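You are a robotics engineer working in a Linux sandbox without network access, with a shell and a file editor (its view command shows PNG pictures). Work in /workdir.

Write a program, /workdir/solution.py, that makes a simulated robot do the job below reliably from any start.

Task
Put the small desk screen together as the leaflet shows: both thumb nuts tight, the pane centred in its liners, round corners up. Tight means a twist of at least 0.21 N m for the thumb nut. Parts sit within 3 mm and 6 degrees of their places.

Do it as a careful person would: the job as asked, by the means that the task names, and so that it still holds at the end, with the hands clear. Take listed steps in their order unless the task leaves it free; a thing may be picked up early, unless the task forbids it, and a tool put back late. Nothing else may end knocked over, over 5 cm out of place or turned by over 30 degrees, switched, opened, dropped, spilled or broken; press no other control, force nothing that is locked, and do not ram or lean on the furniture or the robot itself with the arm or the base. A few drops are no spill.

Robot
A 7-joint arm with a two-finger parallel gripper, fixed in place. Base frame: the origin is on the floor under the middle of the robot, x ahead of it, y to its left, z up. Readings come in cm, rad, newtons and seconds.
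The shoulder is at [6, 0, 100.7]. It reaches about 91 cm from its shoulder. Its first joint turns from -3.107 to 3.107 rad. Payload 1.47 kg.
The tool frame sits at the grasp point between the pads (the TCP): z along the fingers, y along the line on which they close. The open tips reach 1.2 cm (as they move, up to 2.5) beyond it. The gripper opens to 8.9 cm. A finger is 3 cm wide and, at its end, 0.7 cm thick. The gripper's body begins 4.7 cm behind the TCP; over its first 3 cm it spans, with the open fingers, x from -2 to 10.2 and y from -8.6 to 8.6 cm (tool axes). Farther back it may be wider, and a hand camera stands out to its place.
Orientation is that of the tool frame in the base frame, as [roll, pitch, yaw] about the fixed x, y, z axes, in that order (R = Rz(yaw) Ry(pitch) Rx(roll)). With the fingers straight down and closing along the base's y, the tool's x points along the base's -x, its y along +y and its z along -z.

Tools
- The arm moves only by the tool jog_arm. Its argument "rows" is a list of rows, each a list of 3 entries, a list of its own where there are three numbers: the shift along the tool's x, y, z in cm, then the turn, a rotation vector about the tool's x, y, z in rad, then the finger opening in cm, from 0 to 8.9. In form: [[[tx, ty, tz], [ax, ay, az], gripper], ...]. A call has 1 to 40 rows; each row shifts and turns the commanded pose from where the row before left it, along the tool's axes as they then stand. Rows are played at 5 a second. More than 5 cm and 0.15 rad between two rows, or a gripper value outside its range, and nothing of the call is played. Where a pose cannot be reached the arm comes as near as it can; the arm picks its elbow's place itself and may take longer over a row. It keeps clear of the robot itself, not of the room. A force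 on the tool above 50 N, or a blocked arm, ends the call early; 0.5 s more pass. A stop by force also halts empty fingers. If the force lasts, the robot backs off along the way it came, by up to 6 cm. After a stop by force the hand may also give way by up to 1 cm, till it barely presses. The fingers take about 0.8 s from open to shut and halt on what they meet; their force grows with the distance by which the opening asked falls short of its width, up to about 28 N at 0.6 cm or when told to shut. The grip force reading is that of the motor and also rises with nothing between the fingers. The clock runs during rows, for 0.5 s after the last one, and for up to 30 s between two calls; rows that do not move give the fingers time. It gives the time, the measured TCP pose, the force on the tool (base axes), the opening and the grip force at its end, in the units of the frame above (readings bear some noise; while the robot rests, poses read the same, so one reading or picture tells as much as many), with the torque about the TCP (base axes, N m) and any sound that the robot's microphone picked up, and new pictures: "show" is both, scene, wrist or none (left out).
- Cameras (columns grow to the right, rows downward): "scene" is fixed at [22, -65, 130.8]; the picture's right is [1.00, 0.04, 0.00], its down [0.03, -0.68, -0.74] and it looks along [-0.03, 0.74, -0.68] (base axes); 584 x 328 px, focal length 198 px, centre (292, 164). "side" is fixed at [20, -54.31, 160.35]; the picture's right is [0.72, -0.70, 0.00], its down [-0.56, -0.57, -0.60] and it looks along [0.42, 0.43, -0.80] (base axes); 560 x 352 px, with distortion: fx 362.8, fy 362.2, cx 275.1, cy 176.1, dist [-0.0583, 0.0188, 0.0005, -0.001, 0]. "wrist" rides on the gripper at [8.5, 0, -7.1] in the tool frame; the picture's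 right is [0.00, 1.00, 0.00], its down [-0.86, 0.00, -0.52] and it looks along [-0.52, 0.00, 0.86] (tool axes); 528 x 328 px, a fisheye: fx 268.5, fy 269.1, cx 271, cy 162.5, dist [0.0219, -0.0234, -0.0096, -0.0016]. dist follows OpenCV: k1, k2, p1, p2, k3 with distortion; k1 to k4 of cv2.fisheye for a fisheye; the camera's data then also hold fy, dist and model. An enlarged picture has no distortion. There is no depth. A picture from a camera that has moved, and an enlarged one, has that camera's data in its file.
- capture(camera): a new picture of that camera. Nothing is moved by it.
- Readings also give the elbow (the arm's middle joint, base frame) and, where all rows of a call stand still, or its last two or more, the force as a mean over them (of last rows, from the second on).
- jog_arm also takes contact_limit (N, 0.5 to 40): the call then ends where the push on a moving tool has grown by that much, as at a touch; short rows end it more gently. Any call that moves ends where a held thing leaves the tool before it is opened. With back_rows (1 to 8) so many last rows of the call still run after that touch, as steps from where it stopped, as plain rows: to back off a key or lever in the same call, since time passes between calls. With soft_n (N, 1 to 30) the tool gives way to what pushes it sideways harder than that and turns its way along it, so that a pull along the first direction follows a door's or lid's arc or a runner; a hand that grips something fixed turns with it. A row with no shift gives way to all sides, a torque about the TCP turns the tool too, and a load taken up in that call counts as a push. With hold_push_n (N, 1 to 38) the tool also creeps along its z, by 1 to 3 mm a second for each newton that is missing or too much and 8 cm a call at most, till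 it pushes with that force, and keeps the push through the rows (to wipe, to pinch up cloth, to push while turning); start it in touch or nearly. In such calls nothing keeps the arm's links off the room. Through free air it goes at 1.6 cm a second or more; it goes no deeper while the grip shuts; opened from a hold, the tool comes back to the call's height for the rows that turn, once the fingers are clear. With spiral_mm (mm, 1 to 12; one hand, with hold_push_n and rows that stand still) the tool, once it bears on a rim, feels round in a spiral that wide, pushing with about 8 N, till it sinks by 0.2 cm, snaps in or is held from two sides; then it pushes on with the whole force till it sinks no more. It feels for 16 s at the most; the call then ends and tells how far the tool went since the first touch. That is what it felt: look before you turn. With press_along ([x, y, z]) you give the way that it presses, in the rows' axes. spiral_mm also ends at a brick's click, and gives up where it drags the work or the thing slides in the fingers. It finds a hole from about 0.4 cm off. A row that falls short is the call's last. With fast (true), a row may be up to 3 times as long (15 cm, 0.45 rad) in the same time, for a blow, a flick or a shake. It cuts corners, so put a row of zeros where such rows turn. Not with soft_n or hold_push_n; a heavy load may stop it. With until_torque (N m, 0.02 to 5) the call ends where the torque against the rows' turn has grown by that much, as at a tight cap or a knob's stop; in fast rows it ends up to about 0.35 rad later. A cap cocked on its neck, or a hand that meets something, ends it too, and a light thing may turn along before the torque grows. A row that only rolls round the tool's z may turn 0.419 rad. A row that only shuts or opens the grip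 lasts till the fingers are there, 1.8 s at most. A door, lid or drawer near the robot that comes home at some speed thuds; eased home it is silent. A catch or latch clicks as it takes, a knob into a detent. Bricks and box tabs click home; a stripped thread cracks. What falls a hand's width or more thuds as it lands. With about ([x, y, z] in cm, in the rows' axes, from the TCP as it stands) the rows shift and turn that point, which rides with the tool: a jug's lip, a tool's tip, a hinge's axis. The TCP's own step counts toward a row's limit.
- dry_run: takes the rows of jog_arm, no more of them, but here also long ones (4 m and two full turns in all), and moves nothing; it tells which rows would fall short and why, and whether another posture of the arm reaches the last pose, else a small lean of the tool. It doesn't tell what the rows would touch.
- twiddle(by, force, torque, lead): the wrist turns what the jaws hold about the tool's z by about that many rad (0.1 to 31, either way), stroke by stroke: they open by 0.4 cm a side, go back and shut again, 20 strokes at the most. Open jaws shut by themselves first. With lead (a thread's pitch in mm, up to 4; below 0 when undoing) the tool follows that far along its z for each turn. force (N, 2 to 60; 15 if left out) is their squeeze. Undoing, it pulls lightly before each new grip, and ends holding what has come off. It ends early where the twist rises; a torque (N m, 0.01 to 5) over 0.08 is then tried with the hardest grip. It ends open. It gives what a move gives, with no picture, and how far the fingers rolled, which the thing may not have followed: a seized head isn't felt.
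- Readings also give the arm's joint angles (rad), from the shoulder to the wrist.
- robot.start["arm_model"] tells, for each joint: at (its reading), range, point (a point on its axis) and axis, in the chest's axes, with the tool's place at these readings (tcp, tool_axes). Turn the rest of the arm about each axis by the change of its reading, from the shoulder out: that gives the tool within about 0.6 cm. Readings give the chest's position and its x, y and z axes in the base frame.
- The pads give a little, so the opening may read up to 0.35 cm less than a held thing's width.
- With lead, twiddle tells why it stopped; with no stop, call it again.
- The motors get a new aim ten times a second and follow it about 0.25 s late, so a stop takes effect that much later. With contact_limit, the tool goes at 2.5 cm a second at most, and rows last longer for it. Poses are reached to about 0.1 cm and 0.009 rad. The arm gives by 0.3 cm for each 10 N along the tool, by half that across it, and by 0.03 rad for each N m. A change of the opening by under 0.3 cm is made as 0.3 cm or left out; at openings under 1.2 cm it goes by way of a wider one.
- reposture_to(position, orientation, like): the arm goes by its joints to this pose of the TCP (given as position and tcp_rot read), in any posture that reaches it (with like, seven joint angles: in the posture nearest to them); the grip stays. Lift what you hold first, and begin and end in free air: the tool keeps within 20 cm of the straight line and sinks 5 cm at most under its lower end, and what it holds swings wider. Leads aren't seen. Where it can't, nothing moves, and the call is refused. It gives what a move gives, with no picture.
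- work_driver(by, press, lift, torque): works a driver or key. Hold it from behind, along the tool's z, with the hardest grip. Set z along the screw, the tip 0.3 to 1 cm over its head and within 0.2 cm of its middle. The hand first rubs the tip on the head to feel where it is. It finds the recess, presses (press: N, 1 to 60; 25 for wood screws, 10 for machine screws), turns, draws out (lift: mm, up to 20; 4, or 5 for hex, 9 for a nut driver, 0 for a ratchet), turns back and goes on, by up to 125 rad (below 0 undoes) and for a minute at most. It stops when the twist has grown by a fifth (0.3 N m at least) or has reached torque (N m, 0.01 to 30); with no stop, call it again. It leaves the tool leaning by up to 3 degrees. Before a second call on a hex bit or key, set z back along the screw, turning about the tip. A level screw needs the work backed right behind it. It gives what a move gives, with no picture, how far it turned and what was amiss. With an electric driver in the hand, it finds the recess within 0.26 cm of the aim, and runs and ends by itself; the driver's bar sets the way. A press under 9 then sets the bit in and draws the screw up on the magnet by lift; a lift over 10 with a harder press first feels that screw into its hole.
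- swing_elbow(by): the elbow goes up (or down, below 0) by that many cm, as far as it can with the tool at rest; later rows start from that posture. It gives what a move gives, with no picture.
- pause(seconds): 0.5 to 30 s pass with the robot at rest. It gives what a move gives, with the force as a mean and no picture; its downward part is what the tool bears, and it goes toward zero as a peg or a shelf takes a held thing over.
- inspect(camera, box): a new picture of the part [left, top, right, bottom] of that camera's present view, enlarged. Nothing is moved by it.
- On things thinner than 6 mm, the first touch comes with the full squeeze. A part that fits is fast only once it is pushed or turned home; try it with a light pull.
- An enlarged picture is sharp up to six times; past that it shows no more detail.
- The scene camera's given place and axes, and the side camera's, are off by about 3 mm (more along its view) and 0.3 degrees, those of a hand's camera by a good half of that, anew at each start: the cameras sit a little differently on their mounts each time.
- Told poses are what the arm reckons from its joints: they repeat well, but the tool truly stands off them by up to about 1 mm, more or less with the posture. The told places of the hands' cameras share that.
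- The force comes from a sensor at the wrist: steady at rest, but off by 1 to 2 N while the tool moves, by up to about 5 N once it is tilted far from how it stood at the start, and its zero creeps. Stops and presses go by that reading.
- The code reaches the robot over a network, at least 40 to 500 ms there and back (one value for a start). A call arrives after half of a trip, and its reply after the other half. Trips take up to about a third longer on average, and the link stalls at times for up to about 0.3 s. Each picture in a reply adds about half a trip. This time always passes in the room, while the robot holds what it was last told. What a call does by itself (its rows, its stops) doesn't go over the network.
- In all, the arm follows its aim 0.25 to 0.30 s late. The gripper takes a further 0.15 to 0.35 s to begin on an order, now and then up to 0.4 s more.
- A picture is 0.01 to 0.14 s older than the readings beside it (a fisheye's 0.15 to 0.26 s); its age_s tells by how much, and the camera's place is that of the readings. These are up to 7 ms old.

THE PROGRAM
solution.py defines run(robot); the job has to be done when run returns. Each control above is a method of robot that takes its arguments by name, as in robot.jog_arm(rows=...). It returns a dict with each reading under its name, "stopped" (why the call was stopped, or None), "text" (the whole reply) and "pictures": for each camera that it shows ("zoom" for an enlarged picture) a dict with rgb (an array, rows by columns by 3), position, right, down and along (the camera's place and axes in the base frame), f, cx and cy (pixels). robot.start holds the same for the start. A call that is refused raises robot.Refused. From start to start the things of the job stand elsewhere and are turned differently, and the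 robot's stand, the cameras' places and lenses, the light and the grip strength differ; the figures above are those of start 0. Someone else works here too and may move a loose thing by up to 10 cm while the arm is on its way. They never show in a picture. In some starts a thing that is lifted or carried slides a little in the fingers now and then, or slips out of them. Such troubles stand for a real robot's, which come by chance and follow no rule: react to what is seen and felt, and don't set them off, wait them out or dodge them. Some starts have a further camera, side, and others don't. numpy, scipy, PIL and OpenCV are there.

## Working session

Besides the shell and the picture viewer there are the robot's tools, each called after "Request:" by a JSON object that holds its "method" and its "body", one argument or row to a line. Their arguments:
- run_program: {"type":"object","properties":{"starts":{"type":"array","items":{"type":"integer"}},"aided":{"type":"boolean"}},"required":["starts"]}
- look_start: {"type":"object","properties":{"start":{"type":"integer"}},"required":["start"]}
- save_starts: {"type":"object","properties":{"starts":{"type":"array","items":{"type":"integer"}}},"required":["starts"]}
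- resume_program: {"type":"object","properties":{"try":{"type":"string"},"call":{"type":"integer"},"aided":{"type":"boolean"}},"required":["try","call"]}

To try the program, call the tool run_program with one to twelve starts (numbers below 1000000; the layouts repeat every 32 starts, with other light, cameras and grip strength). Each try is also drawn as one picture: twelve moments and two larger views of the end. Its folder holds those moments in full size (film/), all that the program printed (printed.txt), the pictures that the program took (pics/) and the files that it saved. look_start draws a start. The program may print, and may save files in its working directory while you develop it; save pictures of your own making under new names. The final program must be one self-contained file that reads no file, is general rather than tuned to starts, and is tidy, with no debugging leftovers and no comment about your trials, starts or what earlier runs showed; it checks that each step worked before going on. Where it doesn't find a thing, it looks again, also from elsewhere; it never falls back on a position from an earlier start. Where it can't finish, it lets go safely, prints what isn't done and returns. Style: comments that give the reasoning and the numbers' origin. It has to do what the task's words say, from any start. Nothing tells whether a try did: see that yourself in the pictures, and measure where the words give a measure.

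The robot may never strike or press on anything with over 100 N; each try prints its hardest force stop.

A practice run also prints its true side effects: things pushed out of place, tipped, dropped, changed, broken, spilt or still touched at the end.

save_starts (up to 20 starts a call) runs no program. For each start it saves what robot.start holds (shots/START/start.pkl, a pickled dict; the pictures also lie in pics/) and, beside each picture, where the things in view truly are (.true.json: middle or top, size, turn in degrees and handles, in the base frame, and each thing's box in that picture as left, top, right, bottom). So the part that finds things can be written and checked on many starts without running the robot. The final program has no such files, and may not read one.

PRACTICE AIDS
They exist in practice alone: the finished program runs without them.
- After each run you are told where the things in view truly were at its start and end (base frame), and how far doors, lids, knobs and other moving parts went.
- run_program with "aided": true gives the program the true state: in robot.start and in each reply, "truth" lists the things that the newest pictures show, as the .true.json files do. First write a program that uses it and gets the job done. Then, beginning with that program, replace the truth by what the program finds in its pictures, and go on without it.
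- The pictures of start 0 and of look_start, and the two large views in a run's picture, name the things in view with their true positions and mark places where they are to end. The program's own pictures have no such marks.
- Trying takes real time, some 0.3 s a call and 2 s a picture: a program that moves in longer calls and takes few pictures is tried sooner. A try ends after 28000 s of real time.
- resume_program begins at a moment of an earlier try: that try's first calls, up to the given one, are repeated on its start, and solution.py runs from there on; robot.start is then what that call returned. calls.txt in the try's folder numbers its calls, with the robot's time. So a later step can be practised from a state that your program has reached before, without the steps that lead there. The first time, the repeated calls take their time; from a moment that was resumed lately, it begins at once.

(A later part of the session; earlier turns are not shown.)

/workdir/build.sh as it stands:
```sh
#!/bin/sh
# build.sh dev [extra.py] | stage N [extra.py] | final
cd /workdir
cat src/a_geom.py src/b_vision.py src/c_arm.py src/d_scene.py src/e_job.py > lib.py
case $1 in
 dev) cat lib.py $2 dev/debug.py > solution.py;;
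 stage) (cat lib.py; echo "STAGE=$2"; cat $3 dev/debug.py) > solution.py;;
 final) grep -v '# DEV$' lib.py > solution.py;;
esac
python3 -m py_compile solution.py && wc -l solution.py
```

```bash
cd /workdir && sed -n 1,370p src/e_job.py
```

```text
# ------------------------------------------------------------------ the job

# How a part can shift (cm) and turn (rad) in the fingers, in the tool's axes. The flat pads let it
# turn about their closing line alone, which runs through the point PADS.
HELD = np.array([0.5, 0.03, 0.5, 0.008, 0.15, 0.008])
PADS = (0, 0, 1.5)
# What each part measures between the pads, where it is taken.
WIDTH = {CLAMP: 3.3, NUT: 2.8, LINER: 2.2, PANE: 0.6}
# A liner's home in its clamp, and the pane's on the plate.
POCKET = pose((0, SLOT_Y, SLOT_FLOOR))
PANE_HOME = pose((0, STUD_Y + SLOT_Y, PLATE_TOP + SLOT_FLOOR + LINER_FLOOR))
# Fingertips at the height LIPS on a liner stay 0.2 cm over the clamp when it is home. That is a weak
# hold, so it is taken deeper by PROUD, and let go that much early; it slides the rest by itself.
LIPS, PROUD = CLAMP_TOP - SLOT_FLOOR + 0.2, 0.8
# The studs are M8, of 1.25 mm pitch, and a nut comes to rest on one 0.75 cm above the flange.
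THREAD, PITCH = 0.75, 0.125
TIGHT = 0.21  # N m, as the task says
# Where a part meets a rim it is tried on these rings round its place, across a slot first. Their step
# is about a part's play in its place, and the last is as wide as a measure can be off.
HOPS = [hop for k in (1, 2, 3) for hop in sorted(circle(0.1 * k, 0, n=4 * k), key=lambda hop: abs(hop[0]))]
# Where a fallen part is taken to be turned up: (point, bearing of the closing line, width), in its frame.
HANDLES = {CLAMP: [((0, SLOT_Y, 2.4), 0, 3.3), ((0, SLOT_Y, 3.2), QUARTER, 3.6)],
           NUT: [((0, 0, z), a, 2.8) for z in (0.6, 1.1) for a in np.arange(12) * np.pi / 12],
           LINER: [((0, 0, 3.4), 0, 2.2), ((0, 0, 4.0), QUARTER, 1.9), ((0, 0, 1.0), 0, 2.2)]}


def pinch(shape, G):
    """What a shape measures between the pads, 3 cm wide, with the tool at G in its frame."""
    x, y, z = carry(inv(G), shape.points).T
    return 2 * abs(y[(abs(x) < 1.5) & (abs(z) < 2.4)]).max(initial=0)


class Hand:
    """Takes parts, puts them down and knows how they sit in the fingers."""

    def __init__(self, arm, scene):
        self.arm, self.scene = arm, scene
        self.width = 0.0
        self.source = None  # the tool's pose when it took the held part
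        self.tried = []  # its poses that are not to be chosen again

    @property
    def hold(self):
        """The tool's pose in the frame of the part that it holds."""
        return self.scene.load.pose

    def fit_hold(self, picture, slide=0.0, freedom=1.0):
        """The held part's fit, as far as `slide` below where it should hang: its share and the hold."""
        shape, hold, tool = self.scene.load.shape, self.hold, self.arm.tool
        loose, pitch = HELD * (freedom, 1, freedom, 1, freedom, 1), freedom * (0.3 + slide / 4)
        T, axes = tool @ inv(hold), abs(hold[:3, :3])
        slack = np.r_[axes @ loose[:3], axes @ loose[3:]]
        starts = [raised(swung(T, carry(tool, PADS), tool[:3, 1] * angle), -drop)
                  for drop in np.arange(0, slide + 0.01) for angle in grid([[1]], [pitch], 0.05)[:, 0]]
        fit = locate(PINCHED_LINER if shape is LINER else shape, starts, [picture],
                     grid(T[:3, :3].T, 1.8 * slack[:3], 0.15), 0.15, slack, 5, carry(hold, PADS))
        show('held', picture, (shape, fit))  # DEV
        return fit.share, inv(fit.pose) @ tool

    def check_hold(self):
        """Measures how the part sits in the fingers: it may have slid or turned between them."""
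        arm, load = self.arm, self.scene.load
        if load.shape is PANE:
            self.check_pane_hold()
            return
        T = arm.tool @ inv(load.pose)
        picture = arm.picture(load.shape.frame(T, 1.2))
        share, hold = self.fit_hold(picture)
        if load.shape is LINER:
            # Black between dark fingers, it shows few edges: only a clear change is believed.
            kept, _ = self.fit_hold(picture, freedom=0.05)
            if share < kept + 0.12:
                share, hold = max(share, kept), load.pose
        if share < VERY_SURE:
            slide = SLIDE[load.shape]
            share_slid, hold_slid = self.fit_hold(arm.picture(load.shape.frame(T, 1.2 + slide)), slide)
            if share_slid > share + 0.12:
                share, hold = share_slid, hold_slid
        if share < POSSIBLE:
            raise Trouble("the %s is not seen in the fingers" % load.shape.name)
        change = inv(load.pose) @ hold  # DEV
        log('   in hand change', change[:3, 3], np.degrees(rotvec(change)))  # DEV
        load.pose = hold

    def check_pane_hold(self):
        """Of the pane, the camera sees only the top edge, whose apparent width tells its height.

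        That is tried step by step, and of equal fits the one with the least slide is believed.
        """
        arm, load = self.arm, self.scene.load
        if arm.width < WIDTH[PANE] / 2:
            raise Trouble("the pane is not in the fingers")
        picture = arm.picture(carry(arm.tool, box(-4, 9, -4, 4, -1, 3)))
        # This edge runs in front of the fingers, so they are not blanked out.
        picture.mask[:] = 1
        fits = {drop: refine(PANE, raised(arm.tool @ inv(load.pose), -drop), [picture],
                             (0.01, 0.03, 0.01, 0.001, 0.001, 0.008), pivot=carry(load.pose, PADS))
                for drop in np.arange(-0.9, SLIDE[PANE], 0.15)}
        fit = fits[max(fits, key=lambda drop: fits[drop].share - 0.15 * abs(drop))]
        show('held', picture, (PANE, fit))  # DEV
        log('   in hand change', (inv(fit.pose) @ arm.tool - load.pose)[:3, 3])  # DEV
        if fit.share > VERY_SURE:
            load.pose = inv(fit.pose) @ arm.tool

    def take(self, shape, T, G, width):
        """Comes down on the part at T, with the tool at G in the part's frame, and shuts the fingers."""
        arm, tool = self.arm, T @ G
        self.tried.append(tool)
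        # As nearly straight down as it can while the pads stay parallel to the part's faces.
        way = UP - tool[2, 1] * tool[:3, 1]
        arm.move(pose(way * (arm.aim[2, 3] - tool[2, 3]) / way[2]) @ tool)
        with contextlib.suppress(Trouble):
            arm.move(tool, guard=6)
        # A touch in the last millimetres is that of the tips on what the part lies on.
        if norm((arm.tool - tool)[:3, 3]) > 0.35:
            raise Trouble("the fingers met something on the way to the %s" % shape.name)
        arm.grip(0)
        # The flat pads set the part square to the hand and midway between them.
        hold = G @ pose((inv(tool) @ arm.tool)[:3, 3] * (1, 0, 1))
        self.width, self.source, self.scene.load = width, arm.tool, Thing(shape, hold)
        # The pads give by up to 0.35 cm.
        if abs(arm.width - width) > 0.4:
            self.let_go(0)
            raise Trouble("the %s is not between the fingers" % shape.name)
        self.tried.pop()

    def strain(self, tool, opening, thing=None):
        """How ill a pose suits to take `thing` or put a part down. Less than 0.6 cm of room counts
        most, then that it failed before; the last joint's ends of travel count least."""
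        again = sum(norm((tool - other)[:3, 3]) < 0.5 and norm(rotvec(inv(tool) @ other)) < 0.3
                    for other in self.tried)
        return (2 * max(0, 0.6 - self.scene.room(tool, opening, thing)) + 0.4 * again
                + 0.3 * (not self.scene.in_front(tool)) + 0.05 * abs(np.cos(self.arm.wind(tool) / 2)))

    def let_go(self, rise):
        arm, scene = self.arm, self.scene
        scene.last_place[scene.load.shape] = carry(arm.tool @ inv(self.hold), scene.load.shape.middle)
        scene.load = None
        arm.grip(max(self.width, arm.width) + 1.0)
        arm.rise(rise)

    def set_down(self, tool):
        """Lowers the held part, with the tool at about that pose, until it rests, and lets go."""
        arm = self.arm
        with contextlib.suppress(Trouble):
            self.scene.travel(arm.within_reach(raised(tool, 1.5 + SLIDE[self.scene.load.shape]), 0.3))
        arm.feel(max(0, arm.aim[2, 3] - tool[2, 3]) + 1, 4)
        self.let_go(7)

    def put_back(self):
        """Brings the held part back: the pane into its rack, any other to a free spot."""
        scene, shape = self.scene, self.scene.load.shape
        if shape is not PANE:
            self.arm.unwind()
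        self.arm.rise(5, guard=20)
        if shape is PANE:
            # The rack's slots are 3 cm deep.
            self.swing(self.source)
            self.lower(scene.pane.pose, 3, 1.3, gap=1.2)
            self.let_go(7)
            return
        scene.survey_tray()
        rest = shape.lying(rotvec(self.source @ inv(self.hold)))
        options = [(drawback + self.strain(T @ self.hold, OPEN), T @ self.hold)
                   for drawback, T in scene.free_poses(shape, [rest]) if self.arm.reaches(T @ self.hold, 7)]
        # Its old place is the last resort, as something else may lie there by now.
        self.set_down(min(options, key=lambda option: option[0], default=(0, self.source))[1])

    def fetch(self, shape, grasps, clear):
        """Takes a loose part. `grasps` are (cost, tool pose in the part's frame) pairs.

        The hand stops `clear` above it for a last look, as someone may have moved it.
        """
        arm, scene = self.arm, self.scene
        opening = WIDTH[shape] + 1.2
        for _ in range(5):
            things = scene.loose_ones(shape)
            options = [(cost + self.strain(thing.pose @ G, opening, thing), thing, G)
                       for thing in things for cost, G in grasps if arm.reaches(thing.pose @ G, clear + 1)]
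            _, thing, G = min(options, key=lambda option: option[0], default=(0, things[0], None))
            # One that has fallen over goes first, as does one that no grasp gets at.
            if lean(things[0].pose) > 0.25:
                self.turn_up(things[0])
            elif G is None or scene.room(thing.pose @ G, opening, thing) < -0.15:
                self.turn_up(thing)
            else:
                break
        else:
            raise Trouble("the %s cannot be stood up within reach" % shape.name)
        arm.opening = opening
        scene.travel(raised(thing.pose @ G, clear))
        picture = scene.picture(shape.frame(thing.pose, 1.5))
        starts = turned(shape, thing.pose, [0] if shape is NUT else [-0.1, 0, 0.1])
        fit = locate(shape, starts, [picture], grid(picture.sight_axes(thing.pose), (1, 1, 0.5), 0.2), 0.2,
                     (1, 1, 0.1, 0.004, 0.004, 0.001 if shape is NUT else 0.2))
        if fit.share < SURE:
            fit = tilt_to_fit(shape, thing.pose, [picture], 0.15)
        show(shape.name, picture, (shape, fit))  # DEV
        scene.forget(thing)
        if fit.share < SURE or lean(fit.pose) > 0.35:
            raise Trouble("the %s is not where it was seen" % shape.name)
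        self.take(shape, fit.pose, G, WIDTH[shape])
        arm.rise(1.0, guard=12)

    def turn_up(self, thing):
        """Stands a part up on a free spot; where that takes two moves, this is the first."""
        arm, scene, shape = self.arm, self.scene, thing.shape
        scene.forget(thing)
        G, goal = self.plan_turn(thing)
        log('   turn up', ps(thing.pose), 'tool', ps(thing.pose @ G), '->', ps(goal @ G))  # DEV
        arm.opening = pinch(shape, G) + 1.4
        scene.travel(arm.within_reach(raised(thing.pose @ G, 5), 0.4))
        self.take(shape, thing.pose, G, pinch(shape, G))
        arm.rise(shape.radius + 2, guard=12)
        self.tried.append(goal @ G)
        self.set_down(goal @ G)

    def plan_turn(self, thing):
        """A grasp for a fallen part and a pose to put it down in, turned about the closing line.

        The hand can't lie flat on the desk, so it leans one way to take the part and the other way to
        put it down. Best is a grasp that leans little and has the handle deep between the pads.
        """
        arm, shape = self.arm, thing.shape

        def over_floor(T, G, width, fall=0.0):
            floor = lowest(shape, T) - fall
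            return (lowest(fingers(width), T @ G) > floor + 0.2 and lowest(BODY, T @ G) > floor + 1.2
                    and abs((T @ G)[2, 1]) < 0.6)

        def cost(T, G):
            """The hand leans best across the arm: along it, it needs more reach or a stretched wrist."""
            tool = T @ G
            if not arm.reaches(tool, 6):
                return np.inf
            along = tool[:2, 2] @ (np.cos(arm.bearing(tool)), np.sin(arm.bearing(tool)))
            return self.strain(tool, pinch(shape, G) + 1.4) + 0.5 * abs(along) + abs(tool[2, 1])

        for rest, _ in RESTS[shape]:
            goals = self.scene.free_poses(shape, turned(shape, rest, np.arange(8) * np.pi / 4))
            options = []
            for (point, bearing, width), side, tilt, aside, depth in itertools.product(
                    HANDLES[shape], (QUARTER, -QUARTER), np.arange(0, FULL, 0.07), (-0.9, 0, 0.9), (0.3, 0.6, 1)):
                G = grasp(point, bearing + side, width, tilt) @ pose((aside, 0, depth))
                # The nut is so low that a leaning finger meets the desk first, and it falls the rest.
                if (over_floor(thing.pose, G, width) and over_floor(rest, G, width, 1.2 * (shape is NUT))
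                        and pinch(shape, G) < width + 1):
                    steep = max((T @ G)[2, 2] for T in (thing.pose, rest))
                    options.append((cost(thing.pose, G) + 1.5 * steep - min(depth, 1.5 - abs(aside)), G))
            for total, G in sorted(options, key=lambda option: option[0])[:12]:
                costs = [cost(T, G) + drawback for drawback, T in goals]
                if total + min(costs, default=np.inf) < np.inf:
                    return G, goals[np.argmin(costs)][1]
        raise Trouble("the fallen %s cannot be turned up" % shape.name)

    def swing(self, goal):
        """Carries the pane to above `goal`, so far in front of the leaflet that its ends can swing round."""
        arm = self.arm
        # The liners stand 8.2 cm over the desk, and the rack less.
        height = DESK + 9 + SLIDE[PANE] + self.hold[2, 3]
        ends = [arm.within_reach(raised(T, height - T[2, 3]), 0.8) for T in (arm.aim, goal)]
        front = self.scene.backdrop - PANE_HALF - 1
        arm.move(ends[1], via=[pose((min(0, front - T[0, 3]), 0, 0)) @ T for T in ends])

    def two_views(self, hover, aside, points, blockers=()):
        """Pictures of a place from both sides of a hovering pose, with the hand turned as it will
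        be when it puts the part in: the camera's error is then the same for part and place."""
        pictures = []
        for side in (1, -1):
            T = self.arm.within_reach(hover @ pose((0, side * aside, 0)), 0.4)
            if pictures:
                self.arm.move(T)
            else:
                self.scene.travel(T)
            pictures.append(self.scene.picture(points, blockers))
        return pictures

    def lower(self, home, entry, within, gap=0.6):
        """Puts the held part in at `home`, or a hop beside it, and returns the place where it went in.

        It begins to engage `entry` above its home, and is lined up `gap` above that. It counts as in
        once it meets firm ground `within` cm of its height there.
        """
        arm, places, deepest = self.arm, [home], np.inf
        for _ in HOPS:
            place = places.pop(0)
            # Anew each time: a touch on a rim can turn the part between the pads.
            self.check_hold()
            goal = arm.leaning(place @ self.hold, place[:3, 3], entry + gap + 0.25)
            arm.move(arm.within_reach(raised(goal, max(arm.aim[2, 3] - goal[2, 3], entry + gap)), 0.3))
            arm.settle(raised(goal, entry + gap), inv(self.hold)[:3, 3])
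            left = self.sink(goal, entry)
            if 0.4 < left < within:
                # The hand also gets lower while the part only gives way between the pads.
                self.check_hold()
                left = (arm.tool @ inv(self.hold))[2, 3] - place[2, 3]
            log('  HOP', (inv(home) @ place)[:2, 3], 'left', left)  # DEV
            if left < within:
                return place
            if left < deepest - 0.25:
                # It got past one rim and has met the next: the search goes on from here.
                places, deepest = [place @ pose(hop) for hop in HOPS], left
            arm.rise(max(gap, entry + gap - left), guard=20)
        raise Trouble("the %s does not go in" % self.scene.load.shape.name)

    def sink(self, goal, entry):
        """Feels the tool down to `goal` for as long as it gains, and returns the height that is left."""
        arm = self.arm
        # 4 N finds a rim gently. Farther in there is friction to overcome, most of all on the rubber.
        firm = 12 if self.scene.load.shape in (LINER, PANE) else 6
        before, left = np.inf, arm.tool[2, 3] - goal[2, 3]
        while left > 0.2 and before - left > 0.12:
            arm.feel(left + 0.5, 4 if left > entry - 0.8 else firm)
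            before, left = left, arm.tool[2, 3] - goal[2, 3]
            log('TOUCH left', left, arm.force)  # DEV
        return left


def fit_near(shape, T, pictures, pivot, span=0.6, turn=0.03):
    """The fit of a thing that should stand within `span` cm and `turn` rad of T."""
    fit = locate(shape, [T], pictures, grid(np.eye(3), (span, span, min(span, 0.31)), 0.15), 0.15,
                 (span, span, 0.3, 0.004, 0.004, turn), pivot=pivot)
    for picture in pictures: show('at_' + shape.name, picture, (shape, fit))  # DEV
    log('   vs expected', ps(inv(T) @ fit.pose))  # DEV
    return fit


def measure(shape, T, pictures, pivot, **spread):
    """The pose from that fit, if the thing is still there."""
    fit = fit_near(shape, T, pictures, pivot, **spread)
    if fit.share < POSSIBLE:
        raise Trouble("the %s is not where it was" % shape.name)
    return fit.pose


class Placed(Thing):
    """A part that was put in: its pose is its home, `hold` the grasp that put it there."""

    def __init__(self, shape, home, hold):
        super().__init__(shape, home)
        self.hold, self.mends = hold, 0
        self.height = 0.0  # how far it still has to go down


class Job:
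    """The leaflet's steps. Each has a `put` that brings the part in, and a `check` that tells
    whether it sits right, and mends what it can if it doesn't."""

    def __init__(self, robot):
        self.robot = robot
        self.arm = Arm(robot)
        self.scene = Scene(self.arm)
        self.hand = Hand(self.arm, self.scene)

    def release(self, home, rise=0):
        self.scene.placed = Placed(self.scene.load.shape, home, self.hand.hold)
        self.hand.let_go(rise)

    def look_at_placed(self, height, blockers=()):
        """A picture of the placed part from `height` above the pose in which the hand left it."""
        arm, placed = self.arm, self.scene.placed
        arm.opening = WIDTH[placed.shape] + 1
        tool = placed.pose @ placed.hold
        if norm((tool - arm.aim)[:2, 3]) < 1.5:
            arm.rise(tool[2, 3] + height - arm.aim[2, 3])
        else:
            self.scene.travel(arm.within_reach(raised(tool, height), 0.4))
        return self.scene.picture(placed.shape.frame(placed.pose, 1.5), blockers)
```

```bash
cd /workdir && sed -n 371,720p src/e_job.py
```

```text
    def fit_placed(self, blocker):
        """Looks at the placed part beside `blocker`, and notes its place and its height over its home."""
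        placed = self.scene.placed
        shape, home = placed.shape, placed.pose
        picture = self.look_at_placed(3.5, [blocker])
        span, turn = (0.61, 0.001) if shape is NUT else (0.46, 0.05)
        fit = locate(shape, [raised(home, h) for h in np.arange(-0.15, 1.6, 0.15)], [picture],
                     grid(LEVEL, (span, span), 0.15), 0.15, (0.3, 0.3, 1, 0.02, 0.02, turn))
        show('placed', picture, (shape, fit))  # DEV
        log('   PLACED off', ps(inv(home) @ fit.pose))  # DEV
        self.require(fit.share > 0.6)
        placed.height = max(0.0, fit.pose[2, 3] - home[2, 3])
        return fit.pose

    def require(self, in_place):
        """A placed part that isn't in its place counts as a loose one again, to be looked for."""
        if not in_place:
            shape, self.scene.placed = self.scene.placed.shape, None
            raise Trouble("the %s is not in its place" % shape.name)

    def take_again(self, T, opening):
        """Takes the placed part, which stands at T, as it was held before."""
        arm, placed = self.arm, self.scene.placed
        placed.mends += 1
        arm.grip(opening)
        tool = arm.leaning(T @ placed.hold, T[:3, 3], 1)
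        if norm((tool - arm.aim)[:2, 3]) > 2:
            self.scene.travel(arm.within_reach(raised(tool, 6), 0.4))
        self.hand.take(placed.shape, T, inv(T) @ tool, WIDTH[placed.shape])

    # ---- 1: a clamp over each stud, between the ribs

    def put_clamp(self, seat):
        arm, scene, hand = self.arm, self.scene, self.hand
        # By the block under the slot, with the camera over the hole; leaning only if the reach needs it.
        grasps = [(abs(t), grasp((0, 5.7, 0.9 + 1.2 * abs(t)), -QUARTER, WIDTH[CLAMP], t))
                  for t in np.arange(-0.2, 0.5, 0.02)]
        hand.fetch(CLAMP, [g for g in grasps if arm.reaches(scene.plate @ seat @ g[1], 3.7)], 6)
        place = scene.plate @ seat
        hover = raised(place @ hand.hold, STUD_TOP + SLIDE[CLAMP] + 0.8)
        pictures = hand.two_views(hover, 3.5, carry(place, box(-4, 4, -3, 9, 0, 3)))
        scene.plate = measure(PLATE, scene.plate, pictures, carry(seat, 2 * UP))
        # With 1 cm of the stud in its hole, it slides the rest of the way by itself.
        self.release(hand.lower(scene.plate @ seat, STUD_TOP, 1.2))

    def check_clamp(self, seat):
        """The ribs leave the clamp 0.15 cm a side. With one edge on a rib it is rolled by 0.08 rad."""
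        arm, home = self.arm, self.scene.placed.pose
        picture = self.look_at_placed(6.5)
        shifts = grid(picture.sight_axes(home), (0.31, 0.31, 0.5), 0.15)
        fits = {roll: locate(CLAMP, [home @ pose(UP * 1.7 * abs(roll), (0, roll, 0))], [picture], shifts, 0.15,
                             (0.3, 0.3, 0.3, 0.01, 0.01, 0.03)) for roll in (0, -0.08, 0.08)}
        roll = max(fits, key=lambda roll: fits[roll].share)
        show('placed', picture, (CLAMP, fits[roll]))  # DEV
        log('   rolls', {r: round(f.share, 2) for r, f in fits.items()})  # DEV
        log('   PLACED off', ps(inv(home) @ fits[roll].pose))  # DEV
        picture.blockers.append((CLAMP, fits[roll].pose))
        plate = fit_near(PLATE, self.scene.plate, [picture], carry(seat, 2 * UP))
        self.require(fits[roll].share > 0.6 and plate.share > LIKELY)
        if not roll:
            return True
        # Lifted clear of the rib, it is turned about the stud toward its low side, less each time.
        self.take_again(home, WIDTH[CLAMP] + 1.8)
        turn = -np.sign(roll) * 0.02 * 0.7 ** (self.scene.placed.mends - 1)
        arm.rise(0.5, guard=12)
        arm.move(swung(arm.aim, home[:3, 3], UP * turn), guard=10)
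        arm.feel(1.5, 5)
        self.scene.placed.pose = home @ pose(turn=UP * turn)
        self.hand.let_go(0)
        return False

    # ---- 2: a thumb nut on each stud

    def put_nut(self, seat):
        scene, hand = self.scene, self.hand
        # Down to the collar; in a tight spot higher up, or with the pads off its middle.
        hand.fetch(NUT, [(t + 0.4 * (z + abs(x)), pose(turn=UP * side) @ grasp((x, 0, z + t), 0, WIDTH[NUT], t))
                         for side in np.arange(12) * np.pi / 6 for t in (0, 0.1, 0.2)
                         for x, z in ((0, 0.35), (0, 0.8), (-0.8, 0.35), (0.8, 0.35))], 3.5)
        clamp = scene.plate @ seat
        # The nut is round, so the hand is free to turn its camera to the robot's side, off the leaflet.
        side = -QUARTER if clamp[0, 1] > 0 else QUARTER
        scene.load.pose = pose(turn=UP * (side - np.arctan2(hand.hold[1, 0], hand.hold[0, 0]))) @ hand.hold
        pictures = hand.two_views(raised(clamp @ hand.hold, 7.2), 3, carry(clamp, box(-3.5, 3.5, -3, 3, 0, 2.5)))
        clamp = measure(CLAMP, clamp, pictures, UP)
        for picture in pictures:
            picture.blockers.append((CLAMP, raised(clamp, -0.25)))
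        stud = measure(STUD, clamp, pictures, 2 * UP, span=0.15, turn=0.001)
        hand.lower(raised(stud, FLANGE + THREAD), STUD_TOP - FLANGE - THREAD, 0.3)
        self.release(raised(stud, FLANGE))

    def check_nut(self, _):
        """Turns the nut until it is tight, and looks that it is down on the flange."""
        placed = self.scene.placed
        clamp = (CLAMP, raised(placed.pose, -FLANGE - 0.25))
        placed.pose[:2, 3] = self.fit_placed(clamp)[:2, 3]
        tight = self.screw_down()
        self.fit_placed(clamp)
        if tight and placed.height < 0.3:
            return True
        # One that spins without going down never took the thread; one that jams is undone by a turn.
        self.require(tight or placed.height < THREAD - 0.15)
        if tight:
            self.twiddle(-FULL, 2 * TIGHT)
        return False

    def screw_down(self):
        """True once the twist has risen to TIGHT, within twice the turns that the thread needs.

        It goes stroke by stroke, so that each begins on the stud's axis, at the nut's height, and with
        the camera on the robot's side.
        """
        stroke = 1.8
        needed = THREAD / PITCH * FULL / stroke
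        for count in range(int(2 * needed)):
            # A tenth more to be safe, unless that is never reached: a grip of 20 N slips at about 0.25 N m.
            torque = TIGHT * (1.1 if count < 1.5 * needed else 1)
            stopped = self.twiddle(stroke, torque)
            if stopped and "twist" not in stopped:
                raise Trouble("the nut was not turned: %s" % stopped)
            if stopped:
                # Once more: a grip across the knurl's corners brings a twist of its own.
                self.twiddle(stroke, torque)
                return True
        return False

    def twiddle(self, angle, torque):
        """Turns the nut by its disc, and tells why that ended early, if it did."""
        arm, placed = self.arm, self.scene.placed
        base = placed.pose[:3, 3] + UP * min(placed.height, THREAD)
        # The stroke lies next to the nearer end of the last joint's travel, 0.3 rad short of it.
        wind = 2.1 if arm.wind(arm.tool) < np.pi else FULL - 0.3
        tool = grasp(base + 0.7 * UP, arm.bearing(placed.pose) + np.pi + wind, WIDTH[NUT])
        tool = arm.leaning(tool, base, 0)
        arm.opening = WIDTH[NUT] + 1
        if norm((tool - arm.aim)[:3, 3]) > 1.5:
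            self.scene.travel(tool, wind)
        else:
            arm.move(tool, wind=wind)
        # A firm squeeze: pads that slip on the knurl would hide the rising twist.
        reply = arm.note(self.robot.twiddle(by=angle, lead=np.sign(angle) * 10 * PITCH, force=25, torque=torque))
        arm.aim = arm.tool.copy()
        placed.height = max(0.0, placed.height - angle / FULL * PITCH)
        return reply["stopped"]

    # ---- 3: a liner in each clamp

    def put_liner(self, seat):
        arm, scene, hand = self.arm, self.scene, self.hand
        clamp = scene.plate @ seat
        # By its ends, with the camera on the robot's side; leaning only if the reach needs it.
        side = -QUARTER if clamp[0, 1] > 0 else QUARTER
        tilt = next((t for t in np.arange(0, 0.4, 0.02)
                     if arm.reaches(clamp @ POCKET @ grasp((0, 0, LIPS), side, WIDTH[LINER], t), 3.5)), 0.4)
        # The pads are 1.2 cm wider than the liner, so in a tight spot they can sit off its middle.
        hand.fetch(LINER, [(t - tilt + 0.3 * abs(y), grasp((0, y, LIPS - PROUD + 1.3 * t), way, WIDTH[LINER], t))
                           for way in (-QUARTER, QUARTER) for t in tilt + np.arange(0, 0.2, 0.04)
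                           for y in (0, -0.8, 0.8)], 4)
        if hand.hold[1, 0] * side < 0:
            scene.load.pose = pose(turn=UP * np.pi) @ hand.hold
        entry = CLAMP_TOP - SLOT_FLOOR
        pictures = hand.two_views(raised(clamp @ POCKET @ hand.hold, entry + SLIDE[LINER] + 0.8), 3.2,
                                  carry(clamp, box(-2.5, 2.5, 2, 8.5, 1, 7)), [(NUT, raised(clamp, FLANGE))])
        clamp = measure(CLAMP, clamp, pictures, (0, SLOT_Y, 6))
        home = raised(hand.lower(raised(clamp @ POCKET, PROUD), entry - PROUD, 0.4), -PROUD)
        scene.load.pose = raised(hand.hold, LIPS - lowest(fingers(WIDTH[LINER]), hand.hold))
        self.release(home)

    def check_liner(self, _):
        """A liner that still stands proud is taken by its lips and pushed home."""
        placed = self.scene.placed
        self.fit_placed((CLAMP, placed.pose @ inv(POCKET)))
        if placed.height < 0.22:
            return True
        self.take_again(raised(placed.pose, placed.height), WIDTH[LINER] + 1.2)
        self.arm.feel(placed.height + 0.8, 15)
        self.hand.let_go(0)
        return False

    # ---- 4: the pane into the liners

    def plan_pane(self, T):
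        """A grasp for the pane, which stands at T, and the way round in which it goes onto the plate.

        It is taken by the middle of its top edge, as deep as the hand's body allows. Where the reach needs
        it the hand leans along the edge, away from its bulky camera side; at 0.8 rad the tips still hold 2.5 cm.
        """
        arm, options = self.arm, []
        for tilt, side, way in itertools.product(np.arange(0, 0.81, 0.04), (0, np.pi), (0, np.pi)):
            depth = min(lowest(BODY, grasp((0, 0, 0), 0, WIDTH[PANE], -tilt)) - 1.2, 5.0)
            # The pads' middle, 2 cm above the tips, stays over the centre of gravity.
            G = grasp((2 * np.tan(tilt) * np.cos(side), 0, PANE_TOP - depth), side, WIDTH[PANE], -tilt)
            seat = PANE_HOME @ pose(turn=UP * way)
            ends = [T @ G, self.scene.plate @ seat @ G]
            short = max(0, 1 - min(arm.spare(raised(tool, 5.5)) for tool in ends))
            # Reach counts most, then an upright hand, then a short turn well within the last joint's range.
            winds = np.array([arm.wind(tool) for tool in ends])
            options.append((2 * short + tilt + 0.05 * (np.ptp(winds) + abs(winds - np.pi).max()), G, seat))
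        return min(options, key=lambda option: option[0])[1:]

    def fetch_pane(self):
        """Lifts the pane out of its rack, and returns its seat on the plate."""
        arm, scene = self.arm, self.scene
        T = scene.find_again(PANE, scene.pane.pose)
        scene.pane = Thing(PANE, T)
        G, seat = self.plan_pane(T)
        # A last look from just above it and a little to one side, where the camera sees its face.
        arm.opening = 3.5
        hover = raised(T @ G, PANE_TOP + 1 - lowest(fingers(3.5), G))
        scene.travel(arm.within_reach(max((hover @ pose((0, y, 0)) for y in (-2.5, 2.5)), key=arm.spare), 0.4))
        picture = scene.picture()
        fit = locate(PANE, turned(PANE, T, (-0.02, 0, 0.02)), [picture], grid([T[:3, 1]], [0.6], 0.2), 0.2,
                     (0.03, 0.5, 0.1, 0.02, 0.004, 0.03))
        show('pane_near', picture, (PANE, fit))  # DEV
        log('   vs expected', ps(inv(T) @ fit.pose), 'tilt', np.degrees(np.pi - lean(G)))  # DEV
        if fit.share < LIKELY:
            raise Trouble("the pane is not where it was")
        scene.pane = Thing(PANE, fit.pose)
        self.hand.take(PANE, fit.pose, G, WIDTH[PANE])
        arm.move(raised(arm.aim, 4.5), guard=15)
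        return seat

    def put_pane(self, _):
        scene, hand = self.scene, self.hand
        seat = self.fetch_pane()
        holders = joined("pair of clamps", scene.mounted)
        hand.swing(scene.plate @ seat @ hand.hold)
        pictures = hand.two_views(self.arm.aim, 4.5, holders.frame(scene.plate, 1))
        scene.plate = measure(holders, scene.plate, pictures, carry(PANE_HOME, 3 * UP))
        # The wide gap allows for a pane that hangs a few degrees askew, which the camera can't see.
        home = hand.lower(scene.plate @ seat, LINER_TOP - LINER_FLOOR, 1.3, gap=1.2)
        self.arm.feel(1.5, 7)
        scene.pane = Thing(PANE, home)
        self.release(home, 7)

    def check_pane(self, _):
        """Measures the pane against the plate in one picture from the side, and centres it if need be."""
        arm, scene, home = self.arm, self.scene, self.scene.placed.pose
        scene.view(carry(home, 5 * UP), 36, scene.facing(home), 0.8)
        picture = scene.picture(np.vstack([PANE.frame(home, 2), PLATE.frame(scene.plate, 1)]),
                                [(joined("holders", scene.mounted), scene.plate)])
        fit = locate(PANE, [home], [picture], grid(home[:3, [0, 2]].T, (3, 1), 0.3), 0.3,
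                     (3, 0.2, 0.5, 0.02, 0.03, 0.01))
        show('pane_in', picture, (PANE, fit))  # DEV
        self.require(fit.share > SURE)
        picture.blockers[0] = (PANE, fit.pose)
        plate = measure(scene.assembly(), scene.plate, [picture], PANE_HOME[:3, 3])
        off = inv(home) @ scene.plate @ inv(plate) @ fit.pose
        log('   PANE off', ps(off), np.degrees(rotvec(off)))  # DEV
        # Half of the 0.3 cm that is allowed; the other half is for the error of this measure.
        if abs(off[0, 3]) < 0.15 and off[2, 3] + STUD_X * abs(off[2, 0]) < 0.3:
            return True
        self.take_again(home @ pose((off[0, 3] / 2, 0, 0)), 3.5)
        arm.rise(0.6, guard=15)
        arm.move(pose(-off[0, 3] * home[:3, 0]) @ arm.aim, guard=10)
        arm.feel(1.6 + max(0, off[2, 3]), 8 + 2 * scene.placed.mends)
        self.hand.let_go(7)
        return False

    # ---- the whole

    def empty_hand(self):
        """Puts a part that is still held back, and lifts the open hand."""
        arm, scene, hand = self.arm, self.scene, self.hand
        if scene.load and (scene.placed or arm.grip(0) < 0.3):
            hand.let_go(0)
        if scene.load:
            hand.put_back()
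        arm.grip(arm.width + 1)
        arm.rise(6)

    def recover(self):
        """Gets back to a known state: an empty hand, and the plate and the tray seen anew."""
        scene = self.scene
        self.empty_hand()
        before, scene.plate = scene.plate, scene.find_again(scene.assembly(), scene.plate)
        if scene.placed and norm((scene.plate - before)[:3, 3]) > 0.4:
            scene.placed.pose = scene.plate @ inv(before) @ scene.placed.pose
        if not scene.placed and len(scene.mounted) < 3 * len(SEATS):
            scene.survey_tray()

    def carry_out(self, put, check, seat):
        """Does one step until its check is passed."""
        trouble, tries = None, 10
        while tries > 0:
            tries -= 1
            try:
                if trouble:
                    self.recover()
                    trouble = None
                if not self.scene.placed:
                    put(seat)
                if check(seat):
                    self.scene.placed = None
                    return
            except Trouble as error:
                print("Trouble: %s." % error)
                log(self.arm.reply['text'].replace('\n', ' | '))  # DEV
                trouble = error
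                # A search of the whole desk is worth one repeat, no more.
                tries -= 4 * isinstance(error, Lost)
        raise trouble or Trouble("the part could not be made to sit right")

    def steps(self):
        """(name, put, check, seat, what is then mounted on the seat) in the leaflet's order."""
        kinds = ((self.put_clamp, self.check_clamp, CLAMP, np.eye(4)),
                 (self.put_nut, self.check_nut, NUT, pose(UP * FLANGE)),
                 (self.put_liner, self.check_liner, LINER, POCKET))
        return [("%s %d" % (shape.name, k + 1), put, check, seat, [(shape, seat @ place)])
                for put, check, shape, place in kinds for k, seat in enumerate(SEATS)
                ] + [("pane", self.put_pane, self.check_pane, None, [])]

    def stop_safely(self):
        arm = self.arm
        try:
            self.empty_hand()
        except (Trouble, self.robot.Refused):
            # The part can't be brought back: it is lowered until it rests, and left there.
            if self.scene.load:
                arm.feel(15, 5)
            arm.grip(OPEN)
            arm.rise(8)


def run(robot):
    job = Job(robot)
    steps = job.steps()
    try:
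        steps = dev_stage(job, steps)  # DEV
        job.scene.survey()
        while steps:
            _, put, check, seat, mounted = steps[0]
            job.carry_out(put, check, seat)
            job.scene.mounted += mounted
            steps.pop(0)
        print("The screen is put together.")
    except (Trouble, robot.Refused) as error:
        print("Stopped: %s. Not done: %s." % (error, ", ".join(step[0] for step in steps)))
        with contextlib.suppress(Trouble, robot.Refused):
            job.stop_safely()
```

```bash
cd /workdir && cat dev/t_p2.py && cat dev/drop.py && ./build.sh final && awk 'length>120' solution.py | wc -l && grep -n 'DEV\|log(\|show(' solution.py | head; python3 -m pyflakes solution.py 2>&1 | head
```

```text
import sys,time; sys.path.insert(0,'/workdir/dev')
from reach import *
def world(s,step):
    """job in layout s with the parts of the steps before `step` mounted and the one of `step` gone"""
    j=job(s); T=truth(s); sc=j.scene
    pk=pickle.load(open(sorted(f for f in glob.glob('/workdir/runs/0[23][089]_*/pics.pkl') if int(f.split('/')[3][:3])>=28 and int(f.split('start')[1].split('/')[0])%32==s)[0],'rb'))
    t=[q for q in pk if q['tag']=='tray' and q['fits'][0][2]>.78][0]['fits'][0][1]; sc.tray=flat(*t[:2,3],75.4,heading(t)); sc.backdrop=sc.plate[0,3]+14
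    things=[]
    for shape in (CLAMP,NUT,LINER):
        fs=[f[1] for f in [q for q in pk if q['tag']==shape.name][0]['fits']]
        things+=[Thing(shape,flat(*f[:2,3],75.4,heading(f))) for f in sorted(fs,key=lambda f:f[1,3])]
    steps=j.steps(); sc.mounted=[m for st in steps[:step] for m in st[4]]; sc.loose=things[step+1:]
    return j,things[step],sc.plate@steps[step][4][0][1]
if __name__=='__main__':
  rng=np.random.default_rng(int(sys.argv[1]))
  for s in range(int(sys.argv[1]),32,int(sys.argv[2])):
    for step,k in eval(sys.argv[3]):
        j,src,goal=world(s,step); sc=j.scene; shape=src.shape
        for _ in range(200):
            f=rng.uniform(0,1); p=(1-f)*src.middle+f*carry(goal,shape.middle)+np.r_[rng.normal(size=2)*2,0]; p[2]=75.4
            if PLATE.distance(carry(inv(sc.plate),p[None]))[0]<0: p[2]=75.8
            elif TRAY.distance(carry(inv(sc.tray),p[None]))[0]>0: p[2]=75.0
            T=flat(*p,rng.uniform(0,6.28))@RESTS[shape][k][0]
            if min(t.shape.distance(carry(inv(t.pose)@T,shape.points)).min() for t in sc.known() if t.shape is not RIM)>-0.05: break
        th=Thing(shape,T); t=time.time()
        try:
            G,goal=j.hand.plan_turn(th); a,b=th.pose@G,goal@G
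            print(s,step,shape.name[-5:],k,'at',p[:2].round(),'w %.1f'%pinch(shape,G),'leans %.0f %.0f'%(180-np.degrees(lean(a)),180-np.degrees(lean(b))),'room %.1f %.1f'%(sc.room(a,pinch(shape,G)+1.4),sc.room(b,4)),'->lean %.0f'%np.degrees(lean(goal)),carry(goal,shape.middle).round(),'t %.0f'%(time.time()-t),flush=True)
        except Trouble as e: print(s,step,shape.name,k,'FAIL',p,'t %.0f'%(time.time()-t),flush=True)
TMAX=1000
TABLE={(42, 20, 104): ('liner', 1), (44, 1, 107): ('liner', 2), (43, -16, 105): ('liner', 3), (46, 27, 102): ('liner', 4), (39, 19, 109): ('liner', 5), (44, 14, 99): ('liner', 6), (48, -22, 100): ('nut', 1), (41, 17, 101): ('nut', 2), (44, -13, 105): ('nut', 3), (40, -30, 99): ('clamp', 1), (46, 10, 103): ('clamp', 2), (28, 40, 100): ('clamp', 3)}

def dev_extra(job,steps):
    p=np.array(job.robot.start['position']); kind,seed=TABLE[min(TABLE,key=lambda k:norm(p-k))]
    rng=np.random.default_rng(seed); arm,scene,hand=job.arm,job.scene,job.hand; count=[0]
    def drop(*a,**k):
        count[0]+=1; log('FETCHED',count[0],'t',arm.reply['t'])
        shape=scene.load.shape
        if count[0]>3:
            hand.set_down(hand.source); raise RuntimeError('done')
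        while True:
            f=rng.uniform(0.1,0.9); spot=(1-f)*scene.tray[:3,3]+f*scene.plate[:3,3]+np.r_[rng.uniform(-8,0),0,0]
            tool=grasp(spot+6*UP,arm.bearing(pose(spot))+rng.uniform(-1,1),3,0)
            amount={'liner':0.7,'nut':1.1,'clamp':0.9}[kind]
            tool=tool@pose(turn=[(0,amount,0),(amount,0,0),(-amount,0,0)][rng.integers(3)])
            low=min(lowest(*part) for part in scene.hand(tool,6)[:3]); tool=raised(tool,DESK+3.5-low)
            if arm.reaches(tool,8) and scene.room(tool,6)>0.3 and scene.in_front(tool): break
        scene.travel(tool); arm.grip(6); log('DROPPED at',ps(tool@inv(hand.hold)))
        raise Trouble('forced drop')
    hand.two_views=drop
    return [steps[{'clamp':0,'nut':2,'liner':4}[kind]]]
1816 solution.py
0
python3.13: No module named pyflakes
```

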